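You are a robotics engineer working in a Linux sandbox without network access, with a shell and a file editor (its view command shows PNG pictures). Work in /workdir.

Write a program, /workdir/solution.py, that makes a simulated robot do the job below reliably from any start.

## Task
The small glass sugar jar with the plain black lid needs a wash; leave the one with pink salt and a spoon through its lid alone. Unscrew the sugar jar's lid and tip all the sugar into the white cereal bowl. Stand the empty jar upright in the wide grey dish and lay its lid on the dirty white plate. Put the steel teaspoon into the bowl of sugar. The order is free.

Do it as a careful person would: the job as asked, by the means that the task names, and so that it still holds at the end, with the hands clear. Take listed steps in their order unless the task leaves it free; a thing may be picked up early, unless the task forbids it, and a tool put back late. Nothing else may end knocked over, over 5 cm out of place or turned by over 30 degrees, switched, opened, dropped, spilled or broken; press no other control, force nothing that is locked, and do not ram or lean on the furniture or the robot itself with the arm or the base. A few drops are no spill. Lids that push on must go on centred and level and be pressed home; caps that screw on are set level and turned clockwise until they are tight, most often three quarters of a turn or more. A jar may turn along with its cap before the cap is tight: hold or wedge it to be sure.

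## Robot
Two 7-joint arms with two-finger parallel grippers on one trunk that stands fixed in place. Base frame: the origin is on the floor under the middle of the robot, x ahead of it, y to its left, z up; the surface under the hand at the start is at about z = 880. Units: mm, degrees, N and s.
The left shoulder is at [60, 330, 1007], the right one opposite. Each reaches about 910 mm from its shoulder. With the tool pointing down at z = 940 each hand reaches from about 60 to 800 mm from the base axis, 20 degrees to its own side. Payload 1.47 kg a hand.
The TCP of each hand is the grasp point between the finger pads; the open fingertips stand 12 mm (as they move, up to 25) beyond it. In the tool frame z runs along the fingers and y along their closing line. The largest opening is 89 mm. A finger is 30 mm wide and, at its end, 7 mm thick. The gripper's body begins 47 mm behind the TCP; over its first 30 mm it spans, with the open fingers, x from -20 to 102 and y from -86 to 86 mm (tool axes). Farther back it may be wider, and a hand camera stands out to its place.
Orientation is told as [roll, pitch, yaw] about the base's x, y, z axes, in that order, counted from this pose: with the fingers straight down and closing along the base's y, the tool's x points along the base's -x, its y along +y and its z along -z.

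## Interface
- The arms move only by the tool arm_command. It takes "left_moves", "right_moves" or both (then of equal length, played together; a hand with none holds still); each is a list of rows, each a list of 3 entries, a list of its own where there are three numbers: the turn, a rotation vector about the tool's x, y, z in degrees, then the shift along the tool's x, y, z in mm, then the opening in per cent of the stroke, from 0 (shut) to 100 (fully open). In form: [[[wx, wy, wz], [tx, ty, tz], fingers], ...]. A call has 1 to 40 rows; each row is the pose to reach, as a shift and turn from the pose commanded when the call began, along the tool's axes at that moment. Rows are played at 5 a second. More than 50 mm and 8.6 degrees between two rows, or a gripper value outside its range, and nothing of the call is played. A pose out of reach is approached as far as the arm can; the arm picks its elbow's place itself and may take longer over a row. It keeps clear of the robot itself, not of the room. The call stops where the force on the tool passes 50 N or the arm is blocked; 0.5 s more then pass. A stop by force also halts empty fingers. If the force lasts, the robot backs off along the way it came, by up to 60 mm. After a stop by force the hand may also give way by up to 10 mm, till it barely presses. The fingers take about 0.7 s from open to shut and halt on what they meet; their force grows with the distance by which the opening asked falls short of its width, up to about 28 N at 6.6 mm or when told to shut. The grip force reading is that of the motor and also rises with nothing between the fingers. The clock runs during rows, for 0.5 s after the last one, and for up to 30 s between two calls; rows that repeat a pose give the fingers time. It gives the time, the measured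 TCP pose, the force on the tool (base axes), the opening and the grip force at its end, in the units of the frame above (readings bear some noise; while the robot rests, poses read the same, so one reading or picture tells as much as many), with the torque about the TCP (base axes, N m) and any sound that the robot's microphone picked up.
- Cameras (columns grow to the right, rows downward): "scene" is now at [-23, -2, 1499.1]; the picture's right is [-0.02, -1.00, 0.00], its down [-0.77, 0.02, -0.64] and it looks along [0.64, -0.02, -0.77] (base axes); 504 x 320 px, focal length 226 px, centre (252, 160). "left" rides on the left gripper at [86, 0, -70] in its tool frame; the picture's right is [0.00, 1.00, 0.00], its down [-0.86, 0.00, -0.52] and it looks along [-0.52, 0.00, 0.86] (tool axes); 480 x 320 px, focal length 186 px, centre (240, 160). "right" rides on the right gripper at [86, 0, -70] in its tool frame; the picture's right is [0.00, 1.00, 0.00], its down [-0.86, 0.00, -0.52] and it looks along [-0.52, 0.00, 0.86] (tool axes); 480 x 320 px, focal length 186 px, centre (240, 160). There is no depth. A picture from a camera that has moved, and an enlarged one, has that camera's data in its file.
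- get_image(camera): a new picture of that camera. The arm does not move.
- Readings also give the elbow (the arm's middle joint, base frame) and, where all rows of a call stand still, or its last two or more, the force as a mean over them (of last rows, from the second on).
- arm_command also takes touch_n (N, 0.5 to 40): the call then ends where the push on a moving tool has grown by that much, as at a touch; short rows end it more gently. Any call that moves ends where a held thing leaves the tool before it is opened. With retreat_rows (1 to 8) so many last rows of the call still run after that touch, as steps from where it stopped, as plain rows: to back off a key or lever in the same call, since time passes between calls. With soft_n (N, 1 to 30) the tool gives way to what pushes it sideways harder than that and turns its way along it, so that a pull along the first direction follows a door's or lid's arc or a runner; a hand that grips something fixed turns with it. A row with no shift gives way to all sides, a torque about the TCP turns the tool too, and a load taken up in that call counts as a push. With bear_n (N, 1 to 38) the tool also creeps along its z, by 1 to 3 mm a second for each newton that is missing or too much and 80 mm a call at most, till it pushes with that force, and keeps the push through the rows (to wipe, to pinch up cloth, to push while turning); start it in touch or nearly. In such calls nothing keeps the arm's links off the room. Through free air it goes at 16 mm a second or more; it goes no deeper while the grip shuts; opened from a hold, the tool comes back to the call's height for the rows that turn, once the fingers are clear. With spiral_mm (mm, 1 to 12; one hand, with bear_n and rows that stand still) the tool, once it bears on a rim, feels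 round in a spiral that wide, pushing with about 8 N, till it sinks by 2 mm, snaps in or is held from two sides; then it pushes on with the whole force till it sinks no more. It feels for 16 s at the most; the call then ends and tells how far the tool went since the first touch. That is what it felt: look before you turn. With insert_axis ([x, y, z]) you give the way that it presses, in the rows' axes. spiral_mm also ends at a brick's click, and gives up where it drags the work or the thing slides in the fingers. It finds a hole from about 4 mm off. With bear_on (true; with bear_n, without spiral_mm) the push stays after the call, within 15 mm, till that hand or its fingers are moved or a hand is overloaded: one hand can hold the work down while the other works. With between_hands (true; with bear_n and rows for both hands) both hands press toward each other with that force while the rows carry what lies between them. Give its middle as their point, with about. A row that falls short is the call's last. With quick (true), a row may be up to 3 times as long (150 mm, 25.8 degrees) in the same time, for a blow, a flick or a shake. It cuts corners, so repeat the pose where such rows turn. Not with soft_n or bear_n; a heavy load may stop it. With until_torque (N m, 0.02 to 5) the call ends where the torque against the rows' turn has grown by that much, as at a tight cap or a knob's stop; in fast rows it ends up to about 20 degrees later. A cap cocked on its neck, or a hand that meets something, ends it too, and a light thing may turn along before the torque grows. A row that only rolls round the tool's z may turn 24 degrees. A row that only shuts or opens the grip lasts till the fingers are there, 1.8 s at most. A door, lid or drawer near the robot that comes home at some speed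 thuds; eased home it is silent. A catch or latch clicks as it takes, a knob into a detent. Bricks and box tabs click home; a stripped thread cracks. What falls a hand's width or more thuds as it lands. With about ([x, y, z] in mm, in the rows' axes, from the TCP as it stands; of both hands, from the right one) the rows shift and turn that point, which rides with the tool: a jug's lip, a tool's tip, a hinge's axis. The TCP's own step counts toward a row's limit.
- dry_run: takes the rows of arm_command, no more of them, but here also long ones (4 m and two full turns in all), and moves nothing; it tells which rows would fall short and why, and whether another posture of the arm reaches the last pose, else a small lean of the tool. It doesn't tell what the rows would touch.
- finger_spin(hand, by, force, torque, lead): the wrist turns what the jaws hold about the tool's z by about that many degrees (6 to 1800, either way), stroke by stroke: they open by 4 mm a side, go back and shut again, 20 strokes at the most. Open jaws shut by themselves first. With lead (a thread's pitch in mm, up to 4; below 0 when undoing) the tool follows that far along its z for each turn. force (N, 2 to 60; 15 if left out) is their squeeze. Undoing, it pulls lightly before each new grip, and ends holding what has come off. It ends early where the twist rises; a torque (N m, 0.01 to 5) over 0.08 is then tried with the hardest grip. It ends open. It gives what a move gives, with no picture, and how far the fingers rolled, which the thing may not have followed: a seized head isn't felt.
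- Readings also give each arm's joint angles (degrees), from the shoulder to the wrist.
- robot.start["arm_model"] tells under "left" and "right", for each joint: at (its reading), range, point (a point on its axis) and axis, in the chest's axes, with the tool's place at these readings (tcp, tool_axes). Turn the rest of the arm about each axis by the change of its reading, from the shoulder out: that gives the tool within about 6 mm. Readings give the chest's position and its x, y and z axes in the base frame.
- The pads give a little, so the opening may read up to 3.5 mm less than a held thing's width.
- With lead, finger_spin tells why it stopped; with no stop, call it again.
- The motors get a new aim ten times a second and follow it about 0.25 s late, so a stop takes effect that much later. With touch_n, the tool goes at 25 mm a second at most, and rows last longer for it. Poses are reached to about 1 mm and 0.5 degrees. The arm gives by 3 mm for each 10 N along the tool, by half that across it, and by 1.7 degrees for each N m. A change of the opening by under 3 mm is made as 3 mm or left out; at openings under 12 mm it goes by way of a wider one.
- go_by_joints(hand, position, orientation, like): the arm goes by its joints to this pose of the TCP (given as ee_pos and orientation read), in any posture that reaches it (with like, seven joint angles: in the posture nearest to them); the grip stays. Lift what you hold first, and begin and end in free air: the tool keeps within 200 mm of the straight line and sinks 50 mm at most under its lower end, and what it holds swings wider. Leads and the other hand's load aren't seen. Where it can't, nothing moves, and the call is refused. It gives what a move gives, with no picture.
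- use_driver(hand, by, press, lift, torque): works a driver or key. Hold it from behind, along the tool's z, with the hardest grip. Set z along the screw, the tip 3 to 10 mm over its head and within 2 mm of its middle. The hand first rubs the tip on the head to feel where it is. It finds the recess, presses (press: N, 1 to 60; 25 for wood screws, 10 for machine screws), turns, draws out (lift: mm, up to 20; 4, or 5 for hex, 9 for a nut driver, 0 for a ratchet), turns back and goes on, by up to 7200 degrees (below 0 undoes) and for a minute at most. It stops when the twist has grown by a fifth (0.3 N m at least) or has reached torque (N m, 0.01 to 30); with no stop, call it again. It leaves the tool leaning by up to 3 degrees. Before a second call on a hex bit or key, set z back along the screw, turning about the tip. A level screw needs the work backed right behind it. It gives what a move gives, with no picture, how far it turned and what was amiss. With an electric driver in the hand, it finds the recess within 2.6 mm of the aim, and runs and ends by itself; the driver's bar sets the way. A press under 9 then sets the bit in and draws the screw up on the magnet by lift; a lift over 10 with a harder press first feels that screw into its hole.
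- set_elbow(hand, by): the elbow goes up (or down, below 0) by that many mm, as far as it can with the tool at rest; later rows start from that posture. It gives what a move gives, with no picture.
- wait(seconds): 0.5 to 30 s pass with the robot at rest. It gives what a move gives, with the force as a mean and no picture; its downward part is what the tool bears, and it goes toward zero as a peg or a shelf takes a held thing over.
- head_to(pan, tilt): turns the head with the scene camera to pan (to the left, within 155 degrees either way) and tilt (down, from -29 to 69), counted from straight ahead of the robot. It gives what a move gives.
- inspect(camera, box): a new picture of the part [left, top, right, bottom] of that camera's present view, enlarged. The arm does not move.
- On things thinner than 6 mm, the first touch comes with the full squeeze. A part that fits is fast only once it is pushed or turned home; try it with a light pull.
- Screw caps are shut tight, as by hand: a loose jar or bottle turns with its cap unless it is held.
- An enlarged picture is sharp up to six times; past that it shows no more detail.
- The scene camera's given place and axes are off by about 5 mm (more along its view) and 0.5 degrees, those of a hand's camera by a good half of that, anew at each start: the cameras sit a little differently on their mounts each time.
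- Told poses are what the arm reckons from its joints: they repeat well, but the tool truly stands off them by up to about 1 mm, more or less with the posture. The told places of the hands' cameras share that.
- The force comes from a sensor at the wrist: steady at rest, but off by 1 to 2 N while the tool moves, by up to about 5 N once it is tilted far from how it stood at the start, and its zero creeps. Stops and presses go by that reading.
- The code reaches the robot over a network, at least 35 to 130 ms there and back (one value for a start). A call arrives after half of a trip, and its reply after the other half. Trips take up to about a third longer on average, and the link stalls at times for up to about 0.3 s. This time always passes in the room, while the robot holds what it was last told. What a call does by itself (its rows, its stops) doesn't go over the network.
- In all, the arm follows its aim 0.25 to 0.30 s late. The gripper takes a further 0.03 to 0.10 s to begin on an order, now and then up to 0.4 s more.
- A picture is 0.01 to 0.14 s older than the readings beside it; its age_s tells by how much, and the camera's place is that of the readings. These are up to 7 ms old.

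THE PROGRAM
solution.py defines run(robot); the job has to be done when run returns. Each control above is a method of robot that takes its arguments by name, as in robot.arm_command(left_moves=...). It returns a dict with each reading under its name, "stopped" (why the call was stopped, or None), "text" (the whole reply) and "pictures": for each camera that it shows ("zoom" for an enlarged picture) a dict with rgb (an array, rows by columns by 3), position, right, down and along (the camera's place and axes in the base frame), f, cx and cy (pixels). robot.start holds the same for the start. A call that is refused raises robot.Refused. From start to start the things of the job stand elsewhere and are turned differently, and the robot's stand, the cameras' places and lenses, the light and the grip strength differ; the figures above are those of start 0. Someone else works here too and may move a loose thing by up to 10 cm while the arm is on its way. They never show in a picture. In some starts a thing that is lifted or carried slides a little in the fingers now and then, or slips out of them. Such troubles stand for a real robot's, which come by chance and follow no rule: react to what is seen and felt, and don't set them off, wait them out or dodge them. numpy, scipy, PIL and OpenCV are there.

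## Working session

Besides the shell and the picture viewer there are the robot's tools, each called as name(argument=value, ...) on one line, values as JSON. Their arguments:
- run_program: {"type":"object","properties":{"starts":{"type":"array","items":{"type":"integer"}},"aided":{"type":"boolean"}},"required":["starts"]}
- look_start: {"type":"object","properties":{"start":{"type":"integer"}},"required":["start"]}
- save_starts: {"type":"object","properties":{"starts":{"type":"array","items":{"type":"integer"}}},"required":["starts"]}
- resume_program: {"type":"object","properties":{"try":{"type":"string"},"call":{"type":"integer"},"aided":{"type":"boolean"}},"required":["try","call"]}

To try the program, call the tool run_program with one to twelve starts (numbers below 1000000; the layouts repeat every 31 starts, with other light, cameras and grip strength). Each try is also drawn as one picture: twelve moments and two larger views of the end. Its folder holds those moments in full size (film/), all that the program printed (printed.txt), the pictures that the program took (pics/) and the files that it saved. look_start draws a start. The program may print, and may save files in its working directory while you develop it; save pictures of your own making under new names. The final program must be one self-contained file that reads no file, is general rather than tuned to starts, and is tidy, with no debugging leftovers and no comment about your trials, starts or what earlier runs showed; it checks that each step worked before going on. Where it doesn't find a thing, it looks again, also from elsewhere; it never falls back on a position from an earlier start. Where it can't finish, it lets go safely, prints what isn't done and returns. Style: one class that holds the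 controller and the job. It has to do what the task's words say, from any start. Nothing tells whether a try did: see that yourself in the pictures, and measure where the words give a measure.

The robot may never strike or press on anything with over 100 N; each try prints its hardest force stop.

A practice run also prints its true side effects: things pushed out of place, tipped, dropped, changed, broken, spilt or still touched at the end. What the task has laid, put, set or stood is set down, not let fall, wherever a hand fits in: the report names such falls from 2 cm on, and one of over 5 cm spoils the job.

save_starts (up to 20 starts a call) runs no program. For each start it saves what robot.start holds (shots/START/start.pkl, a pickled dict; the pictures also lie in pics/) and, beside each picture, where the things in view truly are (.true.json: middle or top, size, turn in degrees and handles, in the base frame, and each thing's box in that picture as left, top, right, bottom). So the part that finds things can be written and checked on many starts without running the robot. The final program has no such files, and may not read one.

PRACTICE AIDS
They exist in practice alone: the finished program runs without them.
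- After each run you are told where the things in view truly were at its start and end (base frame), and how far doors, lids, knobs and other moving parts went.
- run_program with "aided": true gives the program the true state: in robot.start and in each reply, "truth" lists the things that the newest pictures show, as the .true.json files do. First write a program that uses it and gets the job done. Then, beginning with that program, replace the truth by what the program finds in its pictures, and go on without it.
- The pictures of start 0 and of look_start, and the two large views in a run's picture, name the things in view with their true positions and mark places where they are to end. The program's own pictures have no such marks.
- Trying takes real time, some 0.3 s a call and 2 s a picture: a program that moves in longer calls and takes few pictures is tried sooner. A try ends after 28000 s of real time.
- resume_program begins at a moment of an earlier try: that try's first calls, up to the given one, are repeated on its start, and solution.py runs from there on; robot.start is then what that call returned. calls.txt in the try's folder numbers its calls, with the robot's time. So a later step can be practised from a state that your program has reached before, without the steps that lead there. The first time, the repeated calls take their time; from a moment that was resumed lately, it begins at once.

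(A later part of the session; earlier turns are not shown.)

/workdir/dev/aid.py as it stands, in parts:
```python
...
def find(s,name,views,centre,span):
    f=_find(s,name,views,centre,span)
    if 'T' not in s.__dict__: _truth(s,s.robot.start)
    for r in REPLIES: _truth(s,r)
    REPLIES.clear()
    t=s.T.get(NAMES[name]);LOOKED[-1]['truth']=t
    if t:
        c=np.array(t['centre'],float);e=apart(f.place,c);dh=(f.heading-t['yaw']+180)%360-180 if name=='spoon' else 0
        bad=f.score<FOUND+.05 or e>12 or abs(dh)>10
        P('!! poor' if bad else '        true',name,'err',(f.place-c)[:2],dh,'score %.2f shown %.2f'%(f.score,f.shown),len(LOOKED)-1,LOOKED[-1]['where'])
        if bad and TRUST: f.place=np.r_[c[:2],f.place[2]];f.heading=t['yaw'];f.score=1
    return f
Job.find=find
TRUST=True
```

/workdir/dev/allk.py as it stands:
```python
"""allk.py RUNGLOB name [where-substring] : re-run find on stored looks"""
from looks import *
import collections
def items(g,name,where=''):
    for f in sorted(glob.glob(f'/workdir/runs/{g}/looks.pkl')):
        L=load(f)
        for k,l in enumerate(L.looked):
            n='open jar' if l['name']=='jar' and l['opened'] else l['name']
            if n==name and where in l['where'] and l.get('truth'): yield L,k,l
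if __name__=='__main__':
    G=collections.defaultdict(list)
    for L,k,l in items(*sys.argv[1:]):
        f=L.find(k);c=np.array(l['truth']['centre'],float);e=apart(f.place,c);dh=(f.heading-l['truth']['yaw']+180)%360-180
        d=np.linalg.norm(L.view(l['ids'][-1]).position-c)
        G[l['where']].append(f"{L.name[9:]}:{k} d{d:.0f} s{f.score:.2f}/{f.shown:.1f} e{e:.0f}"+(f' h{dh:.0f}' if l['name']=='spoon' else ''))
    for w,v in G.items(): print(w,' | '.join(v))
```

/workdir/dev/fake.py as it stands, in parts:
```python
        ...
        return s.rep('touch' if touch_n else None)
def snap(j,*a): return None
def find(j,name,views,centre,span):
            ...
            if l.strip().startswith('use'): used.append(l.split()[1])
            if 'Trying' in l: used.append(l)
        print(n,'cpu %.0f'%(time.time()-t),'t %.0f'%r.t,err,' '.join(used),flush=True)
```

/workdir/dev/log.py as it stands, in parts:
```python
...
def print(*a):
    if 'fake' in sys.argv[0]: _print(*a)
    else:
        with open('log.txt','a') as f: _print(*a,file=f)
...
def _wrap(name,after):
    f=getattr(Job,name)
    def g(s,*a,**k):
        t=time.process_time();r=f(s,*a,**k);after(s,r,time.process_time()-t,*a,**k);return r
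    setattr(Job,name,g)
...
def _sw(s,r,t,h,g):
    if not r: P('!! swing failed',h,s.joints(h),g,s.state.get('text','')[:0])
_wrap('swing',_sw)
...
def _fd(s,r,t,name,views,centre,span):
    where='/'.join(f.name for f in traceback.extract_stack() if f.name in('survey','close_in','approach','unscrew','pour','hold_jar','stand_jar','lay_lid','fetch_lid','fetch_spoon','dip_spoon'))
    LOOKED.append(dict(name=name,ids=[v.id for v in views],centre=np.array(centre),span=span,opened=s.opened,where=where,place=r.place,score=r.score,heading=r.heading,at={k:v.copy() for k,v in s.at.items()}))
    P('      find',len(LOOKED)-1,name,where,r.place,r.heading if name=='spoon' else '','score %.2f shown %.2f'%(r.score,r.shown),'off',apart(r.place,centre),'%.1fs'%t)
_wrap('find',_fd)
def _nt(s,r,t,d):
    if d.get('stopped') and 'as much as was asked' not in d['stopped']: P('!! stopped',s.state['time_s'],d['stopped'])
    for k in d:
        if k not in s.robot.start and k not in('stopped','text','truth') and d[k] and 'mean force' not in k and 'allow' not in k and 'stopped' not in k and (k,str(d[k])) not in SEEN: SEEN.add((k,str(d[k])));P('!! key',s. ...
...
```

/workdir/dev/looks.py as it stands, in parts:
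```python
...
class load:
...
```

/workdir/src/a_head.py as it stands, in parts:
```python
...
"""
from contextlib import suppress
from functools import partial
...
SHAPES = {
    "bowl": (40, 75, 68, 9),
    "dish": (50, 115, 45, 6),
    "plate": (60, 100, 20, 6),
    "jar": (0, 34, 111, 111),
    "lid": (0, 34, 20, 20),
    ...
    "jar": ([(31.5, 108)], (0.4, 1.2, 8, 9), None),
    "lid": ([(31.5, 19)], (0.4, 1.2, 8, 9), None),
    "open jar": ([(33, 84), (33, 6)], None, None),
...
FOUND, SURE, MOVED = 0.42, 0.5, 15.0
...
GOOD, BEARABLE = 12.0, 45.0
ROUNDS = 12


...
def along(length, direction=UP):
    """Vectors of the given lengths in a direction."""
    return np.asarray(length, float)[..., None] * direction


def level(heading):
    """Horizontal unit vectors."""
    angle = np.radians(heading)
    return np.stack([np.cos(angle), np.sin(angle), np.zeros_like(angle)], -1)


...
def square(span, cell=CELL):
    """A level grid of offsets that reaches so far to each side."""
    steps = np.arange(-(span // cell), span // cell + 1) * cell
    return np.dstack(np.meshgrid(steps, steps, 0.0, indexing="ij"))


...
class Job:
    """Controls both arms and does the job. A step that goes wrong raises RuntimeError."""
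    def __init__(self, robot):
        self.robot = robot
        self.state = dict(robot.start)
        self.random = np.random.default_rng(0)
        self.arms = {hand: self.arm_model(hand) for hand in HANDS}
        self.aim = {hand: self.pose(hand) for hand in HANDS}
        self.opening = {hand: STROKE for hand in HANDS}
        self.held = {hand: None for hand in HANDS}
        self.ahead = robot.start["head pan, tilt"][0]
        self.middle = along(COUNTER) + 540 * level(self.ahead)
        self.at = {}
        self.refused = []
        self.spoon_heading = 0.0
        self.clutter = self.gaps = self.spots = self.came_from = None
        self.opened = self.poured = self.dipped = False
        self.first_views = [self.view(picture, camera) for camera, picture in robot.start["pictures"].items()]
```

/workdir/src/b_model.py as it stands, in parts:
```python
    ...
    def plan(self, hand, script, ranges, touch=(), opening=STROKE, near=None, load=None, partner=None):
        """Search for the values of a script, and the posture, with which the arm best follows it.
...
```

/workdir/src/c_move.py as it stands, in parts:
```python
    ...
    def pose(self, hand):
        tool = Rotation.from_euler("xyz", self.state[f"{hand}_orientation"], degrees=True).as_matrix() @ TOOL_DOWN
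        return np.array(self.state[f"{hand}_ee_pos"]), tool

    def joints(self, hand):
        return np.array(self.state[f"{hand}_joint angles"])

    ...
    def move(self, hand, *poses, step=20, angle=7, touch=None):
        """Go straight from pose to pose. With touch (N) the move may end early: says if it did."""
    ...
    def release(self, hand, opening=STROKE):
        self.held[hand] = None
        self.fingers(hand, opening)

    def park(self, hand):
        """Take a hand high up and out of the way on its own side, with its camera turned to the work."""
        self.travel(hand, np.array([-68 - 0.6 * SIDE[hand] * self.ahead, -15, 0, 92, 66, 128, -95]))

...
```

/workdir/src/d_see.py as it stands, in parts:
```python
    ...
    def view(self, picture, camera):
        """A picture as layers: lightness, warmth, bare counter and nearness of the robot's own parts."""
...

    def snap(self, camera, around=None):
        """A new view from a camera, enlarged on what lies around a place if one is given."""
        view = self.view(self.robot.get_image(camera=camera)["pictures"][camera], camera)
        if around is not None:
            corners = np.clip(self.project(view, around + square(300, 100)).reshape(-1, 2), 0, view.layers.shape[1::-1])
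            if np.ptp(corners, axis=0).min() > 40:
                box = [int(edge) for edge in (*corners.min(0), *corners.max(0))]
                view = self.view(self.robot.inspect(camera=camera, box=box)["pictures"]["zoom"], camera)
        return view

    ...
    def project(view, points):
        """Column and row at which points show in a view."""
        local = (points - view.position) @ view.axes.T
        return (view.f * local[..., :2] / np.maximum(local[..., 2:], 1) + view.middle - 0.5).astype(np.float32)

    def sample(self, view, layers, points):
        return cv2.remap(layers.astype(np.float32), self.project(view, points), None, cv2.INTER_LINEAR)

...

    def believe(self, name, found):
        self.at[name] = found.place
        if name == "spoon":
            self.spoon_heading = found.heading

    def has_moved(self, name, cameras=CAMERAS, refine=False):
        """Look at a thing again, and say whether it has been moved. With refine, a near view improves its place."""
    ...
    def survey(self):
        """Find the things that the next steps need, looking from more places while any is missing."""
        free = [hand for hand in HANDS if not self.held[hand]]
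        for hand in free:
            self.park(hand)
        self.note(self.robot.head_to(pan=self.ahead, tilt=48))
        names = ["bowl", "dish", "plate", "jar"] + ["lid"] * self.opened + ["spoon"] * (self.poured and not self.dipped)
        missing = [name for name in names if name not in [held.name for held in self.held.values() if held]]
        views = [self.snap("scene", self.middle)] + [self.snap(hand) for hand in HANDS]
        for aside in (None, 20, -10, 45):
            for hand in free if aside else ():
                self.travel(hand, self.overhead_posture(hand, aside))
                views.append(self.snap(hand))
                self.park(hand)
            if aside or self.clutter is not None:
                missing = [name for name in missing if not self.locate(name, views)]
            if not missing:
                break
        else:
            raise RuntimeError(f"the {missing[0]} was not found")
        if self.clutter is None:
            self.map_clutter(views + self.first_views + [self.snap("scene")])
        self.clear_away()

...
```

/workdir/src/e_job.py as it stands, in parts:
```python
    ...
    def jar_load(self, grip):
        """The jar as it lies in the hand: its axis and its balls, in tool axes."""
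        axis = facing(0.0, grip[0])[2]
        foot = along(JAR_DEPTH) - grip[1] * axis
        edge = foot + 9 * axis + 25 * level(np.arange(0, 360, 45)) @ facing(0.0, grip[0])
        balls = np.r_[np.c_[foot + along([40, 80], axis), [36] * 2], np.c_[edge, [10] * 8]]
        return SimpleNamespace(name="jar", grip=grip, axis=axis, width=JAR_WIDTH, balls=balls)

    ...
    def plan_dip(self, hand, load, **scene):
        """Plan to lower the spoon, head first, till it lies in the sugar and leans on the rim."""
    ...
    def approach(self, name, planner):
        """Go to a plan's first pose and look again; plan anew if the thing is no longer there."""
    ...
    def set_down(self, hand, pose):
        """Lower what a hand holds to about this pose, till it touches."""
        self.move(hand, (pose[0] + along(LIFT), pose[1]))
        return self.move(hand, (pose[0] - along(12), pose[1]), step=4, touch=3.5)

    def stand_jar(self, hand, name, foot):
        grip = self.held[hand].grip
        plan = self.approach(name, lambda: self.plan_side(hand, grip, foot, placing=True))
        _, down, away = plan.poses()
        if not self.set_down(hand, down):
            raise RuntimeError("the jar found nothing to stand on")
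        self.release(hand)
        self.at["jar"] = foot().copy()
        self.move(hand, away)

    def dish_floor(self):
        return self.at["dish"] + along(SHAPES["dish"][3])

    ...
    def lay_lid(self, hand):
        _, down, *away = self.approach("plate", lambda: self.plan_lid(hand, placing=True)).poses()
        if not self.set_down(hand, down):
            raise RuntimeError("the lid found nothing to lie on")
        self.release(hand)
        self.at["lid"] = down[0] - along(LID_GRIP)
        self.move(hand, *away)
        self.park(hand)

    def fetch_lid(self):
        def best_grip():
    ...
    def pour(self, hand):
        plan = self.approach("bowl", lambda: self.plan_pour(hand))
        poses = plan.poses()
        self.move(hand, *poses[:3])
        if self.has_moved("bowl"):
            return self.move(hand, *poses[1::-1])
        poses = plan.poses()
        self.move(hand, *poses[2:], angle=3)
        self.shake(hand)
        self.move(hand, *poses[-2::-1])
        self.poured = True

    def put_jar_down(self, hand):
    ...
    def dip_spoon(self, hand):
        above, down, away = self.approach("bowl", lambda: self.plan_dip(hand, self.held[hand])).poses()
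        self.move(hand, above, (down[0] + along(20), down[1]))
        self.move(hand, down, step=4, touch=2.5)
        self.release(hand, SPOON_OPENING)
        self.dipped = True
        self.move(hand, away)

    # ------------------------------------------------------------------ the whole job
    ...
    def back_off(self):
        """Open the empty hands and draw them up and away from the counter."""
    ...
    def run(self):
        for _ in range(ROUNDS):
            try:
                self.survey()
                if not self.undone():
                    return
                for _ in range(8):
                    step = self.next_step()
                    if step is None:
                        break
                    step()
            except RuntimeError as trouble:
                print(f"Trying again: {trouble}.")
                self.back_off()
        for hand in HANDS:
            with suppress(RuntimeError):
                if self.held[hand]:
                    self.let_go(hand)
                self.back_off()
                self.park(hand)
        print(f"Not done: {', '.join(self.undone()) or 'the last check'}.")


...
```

View /tmp/m.png

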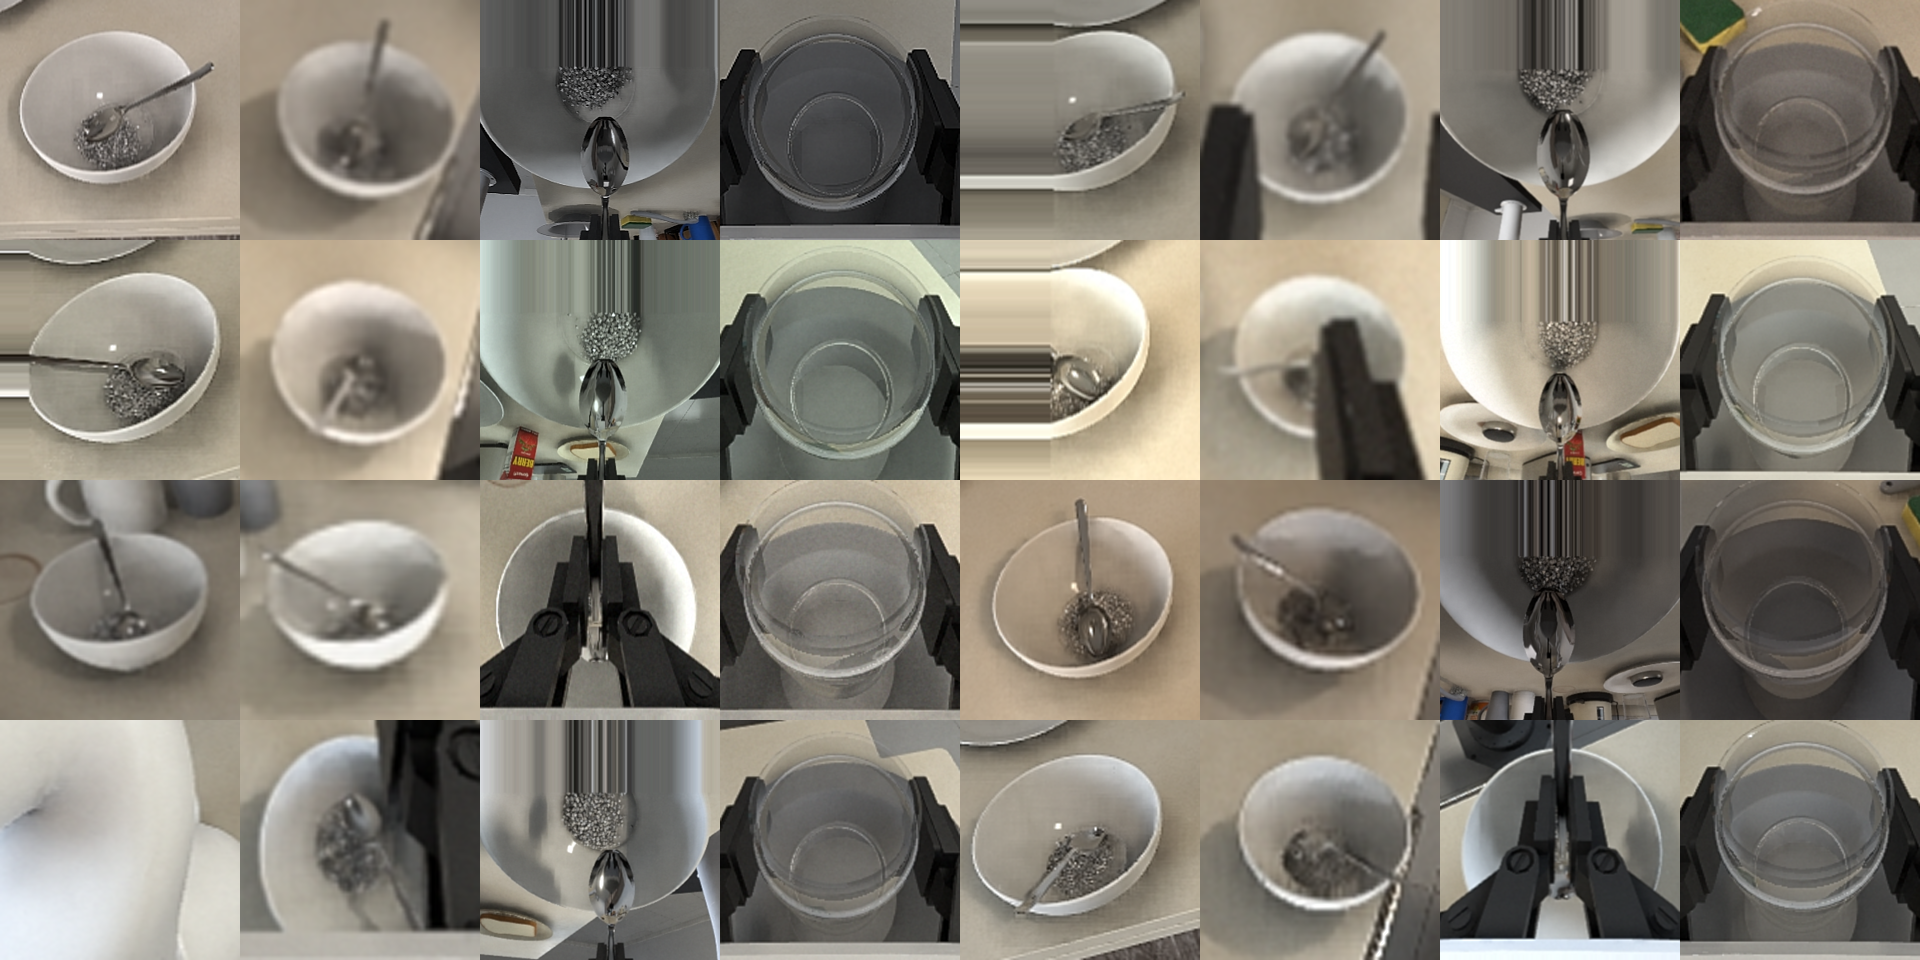

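```bash
cd /workdir && python - <<'E'
p='src/a_head.py';s=open(p).read()
s=s.replace('"lid": ([(31.5, 19)]','"lid": ([(31.5, 17)]')
s=s.replace("        self.opened = self.poured = self.dipped = False\n","        self.opened = self.poured = self.dipped = False\n        self.pours = 0\n")
open(p,'w').write(s)
p='src/d_see.py';s=open(p).read()
s=s.replace('''    def believe(self''','''    def handle_in_bowl(self, view):
        """How clearly a view shows a thin line that rises from the bowl's floor and over its rim."""
        _, radius, height, depth = SHAPES["bowl"]
        heading, sway = np.mgrid[0:360:2.0, -20:21:5.0].reshape(2, -1, 1)
        floor = self.at["bowl"] + along(depth + 6) + along(sway, level(heading + 90))
        rim = self.at["bowl"] + along(height + 4) + radius * level(heading)
        lines = floor + np.linspace(0.55, 1.25, 24)[:, None] * (rim - floor)
        across = np.cross(rim - floor, rim - view.position)
        across *= 9 / np.linalg.norm(across, axis=-1, keepdims=True)
        samples = np.array([self.sample(view, view.layers, lines + side * across) for side in (0, 1, -1)])
        middle, one, other = samples[..., 0]
        contrast = np.sqrt(np.maximum(0, (middle - one) * (middle - other)))
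        return np.max(np.mean(np.minimum(1, contrast / 0.15) * np.all(samples[..., 3] == 1, 0), 1))

    def grains_in_jar(self, hand, view):
        """The share of the held jar's floor that is speckled."""
        tcp, tool = self.pose(hand)
        offsets = square(24)
        floor = tcp + tool @ self.held[hand].foot + along(8) + offsets
        speckles = self.sample(view, cv2.cornerMinEigenVal(view.layers[..., 0].astype(np.float32), 5), floor)
        return np.mean(speckles[np.linalg.norm(offsets, axis=2) < 24] > SPECKLED)

    def believe(self''')
open(p,'w').write(s)
p='src/e_job.py';s=open(p).read()
s=s.replace('grip=grip, axis=axis, width','grip=grip, axis=axis, foot=foot, width')
open(p,'w').write(s)
E
python dev/build.py; cd dev; cat > t18.py <<'E'
from allk import *
P=[];N=[];J={'pour':[],'stand':[]};TH=[.0005,.001,.002,.004]
for f in sorted(glob.glob(f'/workdir/runs/{sys.argv[1]}/looks.pkl')):
    L=load(f);j=L.job;dipped=False
    for k,l in enumerate(L.looked):
        if 'dip' in l['where']: dipped=True
        if l['name']=='bowl' and l['where']=='survey':
            j.at={'bowl':l['place']};(P if dipped else N).append([L.name[9:]]+[round(float(j.handle_in_bowl(L.view(i))),2) for i in l['ids']])
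        for w in J:
            if w in l['where'] and 'approach' in l['where']:
                i=[i for i in l['ids'] if L.pics[i]['held'].get(L.pics[i]['cam'])][0];L.cache.pop(i,0);v=L.view(i);h=v.cam;j.held[h]=j.jar_load(j.held[h].grip);r=[]
                for S.SPECKLED in TH: r.append(j.grains_in_jar(h,v))
                J[w].append(r)
print('pos',P);print('neg max',sorted(max(n[1:]) for n in N)[::-1][:12])
for w,v in J.items():
    for t,c in zip(TH,np.array(v).T): print(w,t,np.sort(c).round(2))
E
python t18.py '016_*'
```

```text
pos [['0', 0.97, 0.94, 0.94], ['10', 0.92, 0.93, 1.0], ['11', 0.88, 0.78, 1.0], ['14', 0.73, 0.73, 1.0], ['15', 1.0, 0.78, 1.0], ['20', 0.85, 0.89, 0.75], ['27', 0.0, 0.6, 0.94], ['3', 0.82, 0.75, 1.0], ['6', 0.9, 0.79, 0.87], ['7', 0.88, 0.87, 1.0], ['8', 0.81, 0.87, 0.93], ['9', 0.96, 0.85, 1.0]]
neg max [1.0, 1.0, 1.0, 1.0, 1.0, 0.99, 0.97, 0.96, 0.95, 0.93, 0.92, 0.92]
pour 0.0005 [0.94 1.   1.   1.   1.   1.   1.   1.   1.   1.   1.   1.  ]
pour 0.001 [0.87 0.99 0.99 1.   1.   1.   1.   1.   1.   1.   1.   1.  ]
pour 0.002 [0.79 0.95 0.97 0.99 0.99 1.   1.   1.   1.   1.   1.   1.  ]
pour 0.004 [0.7  0.9  0.91 0.96 0.97 0.99 0.99 0.99 0.99 1.   1.   1.  ]
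stand 0.0005 [0.04 0.07 0.14 0.17 0.19 0.23 0.23 0.25 0.26 0.3  0.39 0.46]
stand 0.001 [0.01 0.03 0.07 0.08 0.08 0.09 0.1  0.11 0.11 0.14 0.16 0.16]
stand 0.002 [0.01 0.01 0.02 0.02 0.02 0.02 0.02 0.03 0.03 0.07 0.07 0.1 ]
stand 0.004 [0.   0.   0.   0.   0.   0.   0.   0.01 0.01 0.02 0.03 0.05]
```

```bash
cd /workdir/dev; cat > t19.py <<'E'
from allk import *
def handle(self,views,off=9,bright=1.,lo=.55,hi=1.25,unit=.15,win=9,sw=20,low=False):
    _, radius, height, depth = SHAPES["bowl"]
    heading, sway = np.mgrid[0:360:2.0, -sw:sw+1:5.0].reshape(2, -1, 1)
    floor = self.at["bowl"] + along(depth + 6) + along(sway, level(heading + 90))
    rim = self.at["bowl"] + along(height + 4) + radius * level(heading)
    lines = floor + np.linspace(lo,hi, 24)[:, None] * (rim - floor);tot=0;sh=0
    for view in views:
        across = np.cross(rim - floor, rim - view.position)
        across *= off / np.linalg.norm(across, axis=-1, keepdims=True)
        samples = np.array([self.sample(view, view.layers, lines + side * across) for side in (0, 1, -1)])
        middle, one, other = samples[..., 0]
        contrast = np.sqrt(np.maximum(0, (middle - one) * (middle - other)))
        if low: contrast=np.maximum(0,np.maximum(np.minimum(one,other)-middle,middle-np.maximum(one,other)))
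        free=np.all(samples[..., 3] == 1, 0)
        fit=np.mean(np.minimum(1, contrast / unit) *np.where(middle>one,bright,1)* free, 1).reshape(180,-1).max(1)
        tot=tot+ndimage.maximum_filter1d(fit,win,mode='wrap');sh=sh+ndimage.maximum_filter1d(free.mean(1).reshape(180,-1).max(1),win,mode='wrap')
    return np.max(tot/(sh+.5))
D=[]
for f in sorted(glob.glob(f'/workdir/runs/{sys.argv[1]}/looks.pkl')):
    L=load(f);dipped=False
    for k,l in enumerate(L.looked):
        if 'dip' in l['where']: dipped=True
        if l['name']=='bowl' and l['where']=='survey' and k>4: D.append((L.job,l['place'],[L.view(i) for i in l['ids']],dipped))
for a in sys.argv[2:]:
    R={True:[],False:[]}
    for j,p,V,d in D:
        j.at={'bowl':p};R[d].append(eval(f'handle(j,V,{a})'))
    print(a,'pos',np.sort(R[True])[:7].round(2),'neg',np.sort(R[False])[::-1][:5].round(2))
E
python t19.py '016_*' "" "bright=0" "bright=.5" "low=True" "low=True,bright=.5,unit=.1" "low=True,off=7,unit=.1" "low=True,lo=.4,hi=1.3" "low=True,sw=10" "low=True,off=7,unit=.1,bright=.5,lo=.4,hi=1.3,win=5"
```

```text
 pos [0.53 0.58 0.62 0.63 0.64 0.66 0.74] neg [0.66 0.57 0.56 0.55 0.52]
bright=0 pos [0.48 0.51 0.52 0.54 0.58 0.59 0.61] neg [0.55 0.48 0.41 0.41 0.4 ]
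bright=.5 pos [0.49 0.51 0.54 0.58 0.6  0.6  0.62] neg [0.6  0.52 0.46 0.45 0.45]
low=True pos [0.46 0.52 0.53 0.57 0.6  0.61 0.63] neg [0.59 0.48 0.46 0.45 0.45]
low=True,bright=.5,unit=.1 pos [0.48 0.51 0.54 0.55 0.56 0.58 0.63] neg [0.57 0.49 0.44 0.42 0.42]
low=True,off=7,unit=.1 pos [0.51 0.54 0.6  0.6  0.62 0.68 0.69] neg [0.59 0.51 0.44 0.44 0.44]
low=True,lo=.4,hi=1.3 pos [0.49 0.5  0.52 0.56 0.57 0.59 0.61] neg [0.58 0.46 0.46 0.44 0.44]
low=True,sw=10 pos [0.45 0.49 0.51 0.51 0.6  0.6  0.63] neg [0.58 0.44 0.44 0.43 0.42]
low=True,off=7,unit=.1,bright=.5,lo=.4,hi=1.3,win=5 pos [0.42 0.46 0.46 0.49 0.5  0.54 0.54] neg [0.52 0.42 0.41 0.37 0.36]
```

```bash
cd /workdir && python - <<'E'
p='src/d_see.py';s=open(p).read()
a=s.index('    def handle_in_bowl(');b=s.index('    def believe(')
s=s[:a]+'''    def handle_in_bowl(self, view, heading):
        """How clearly a view shows a thin line that rises from the bowl's floor over its rim at about this heading."""
        _, radius, height, depth = SHAPES["bowl"]
        heading, sway = np.mgrid[heading - 16:heading + 16:0.5, -20:21:4.0].reshape(2, -1, 1)
        floor = self.at["bowl"] + along(depth + 6) + along(sway, level(heading + 90))
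        rim = self.at["bowl"] + along(height + 4) + radius * level(heading)
        lines = floor + np.linspace(0.5, 1.2, 24)[:, None] * (rim - floor)
        middle, *sides = (self.sample(view, view.layers, lines + side * level(heading + 90)) for side in (0, 8, -8))
        steps = np.array(sides)[..., 0] - middle[..., 0]
        contrast = np.abs(steps).min(0) * (steps.prod(0) > 0)
        free = np.all(np.array([middle, *sides])[..., 3] == 1, 0)
        return np.max(np.sum(np.minimum(1, contrast / 0.12) * free, 1) / (np.sum(free, 1) + 3))

    def grains_in_jar(self, hand):
        """The share of the held jar's floor that is speckled."""
        view, (tcp, tool), offsets = self.snap(hand), self.pose(hand), square(24)
        floor = tcp + tool @ self.held[hand].foot + along(8) + offsets
        speckles = self.sample(view, cv2.cornerMinEigenVal(view.layers[..., 0].astype(np.float32), 5), floor)
        return np.mean(speckles[np.linalg.norm(offsets, axis=2) < 24] > 0.003)

'''+s[b:]
s=s.replace('''        """A new view from a camera, enlarged on what lies around a place if one is given."""
        view = self.view(self.robot.get_image(camera=camera)["pictures"][camera], camera)
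        if around is not None:
            corners = np.clip(self.project(view, around + square(300, 100)).reshape(-1, 2), 0, view.layers.shape[1::-1])
''','''        """A new view from a camera; with zoom, enlarged on the middle of the counter and the things found so far."""
        view = self.view(self.robot.get_image(camera=camera)["pictures"][camera], camera)
        if zoom:
            areas = [self.middle + square(300, 300)] + [place + along(40) + square(130, 130) for place in self.at.values()]
            corners = np.clip(self.project(view, np.reshape(areas, (-1, 3))), 0, view.layers.shape[1::-1])
''').replace("def snap(self, camera, around=None):","def snap(self, camera, zoom=False):").replace('self.snap("scene", self.middle)','self.snap("scene", zoom=True)')
open(p,'w').write(s)

p='src/e_job.py';s=open(p).read()
s=s.replace('''        _, down, away = plan.poses()
        if not self.set_down(hand, down):
            raise RuntimeError("the jar found nothing to stand on")
        self.release(hand)
        self.at["jar"] = foot().copy()
        self.move(hand, away)
''','''        if self.poured and self.grains_in_jar(hand) > 0.25:
            print("Some sugar is still in the jar.")
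            self.poured = self.pours >= POURS
        _, down, away = plan.poses()
        if not self.set_down(hand, down):
            raise RuntimeError("the jar found nothing to stand on")
        self.release(hand)
        self.at["jar"] = foot().copy()
        self.move(hand, away)
        self.has_moved("jar", [hand], refine=True)
''')
s=s.replace('''        self.move(hand, *away)
        self.park(hand)
''','''        self.move(hand, *away)
        self.has_moved("lid", [hand], refine=True)
        self.park(hand)
''')
s=s.replace("        self.poured = True\n","        self.poured, self.pours = True, self.pours + 1\n")
s=s.replace('''        above, down, away = self.approach("bowl", lambda: self.plan_dip(hand, self.held[hand])).poses()
''','''        plan = self.approach("bowl", lambda: self.plan_dip(hand, self.held[hand]))
        above, down, away = plan.poses()
''').replace('''        self.dipped = True
        self.move(hand, away)
''','''        self.move(hand, away)
        self.release(hand)
        self.dipped = self.handle_in_bowl(self.snap(hand), plan.values[0] + 180) > 0.45
''')
s=s.replace('''        for _ in range(ROUNDS):
            try:''','''        troubles = Counter()
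        for _ in range(ROUNDS):
            try:''').replace('''                print(f"Trying again: {trouble}.")
                self.back_off()
''','''                print(f"Trouble: {trouble}.")
                self.back_off()
                troubles[str(trouble)] += 1
                if max(troubles.values()) > 3:
                    break
''')
open(p,'w').write(s)
p='src/a_head.py';s=open(p).read()
s=s.replace("from contextlib","from collections import Counter\nfrom contextlib").replace("ROUNDS = 12\n","ROUNDS, POURS = 14, 3\n")
open(p,'w').write(s)

p='dev/log.py';s=open(p).read()
s=s.replace("def _nt(","""_hb=Job.handle_in_bowl
def _hb2(s,v,h):
    r=_hb(s,v,h);LOOKED.append(dict(name='handle',ids=[v.id],where='handle',opened=True,at={k:v.copy() for k,v in s.at.items()},heading=h));P('!! handle %.2f'%r,'controls',['%.2f'%_hb(s,v,h+d) for d in(45,-45)],'pic',v.id);return r
Job.handle_in_bowl=_hb2
_wrap('grains_in_jar',lambda s,r,t,h:P('!! grains %.2f'%r if r>.12 else '      grains %.2f'%r))
def _nt(""")
s=s.replace("at={k:v.copy() for k,v in s.at.items()}))\n    P('      find'","h0=s.spoon_heading,at={k:v.copy() for k,v in s.at.items()}))\n    P('      find'")
s=s.replace("if not r: P('!! swing failed'","if not r: P('!! swing failed' if abs(s.joints(h)[1])>6 else '      swing failed'")
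open(p,'w').write(s)
p='dev/aid.py';s=open(p).read()
s=s.replace("TRUST=True","TRUST=False").replace("bad=f.score<FOUND+.05 or e>12 or abs(dh)>10","bad=f.score<FOUND+.05 or e>(12 if name in('jar','lid','spoon') else 22) or abs(dh)>10")
open(p,'w').write(s)
p='dev/fake.py';s=open(p).read()
s=s.replace("def snap(j,*a): return None","def snap(j,*a,**k): return None\nS.Job.handle_in_bowl=lambda *a:1;S.Job.grains_in_jar=lambda *a:0").replace("'Trying' in l","'Trouble' in l")
open(p,'w').write(s)
E
sed -i 's/Trying|/Trouble|Some|/' dev/ev.sh; python dev/build.py log && (cd /tmp; python /workdir/dev/fake.py 3) && python dev/build.py log aid
```

```text
3 cpu 32 t 176  jar/l:2 None/l:1 jar/r:6 None/l:4 plate/l:1 jar/r:1 bowl/r:4 dish/r:1 spoon/r:3 bowl/r:0
```

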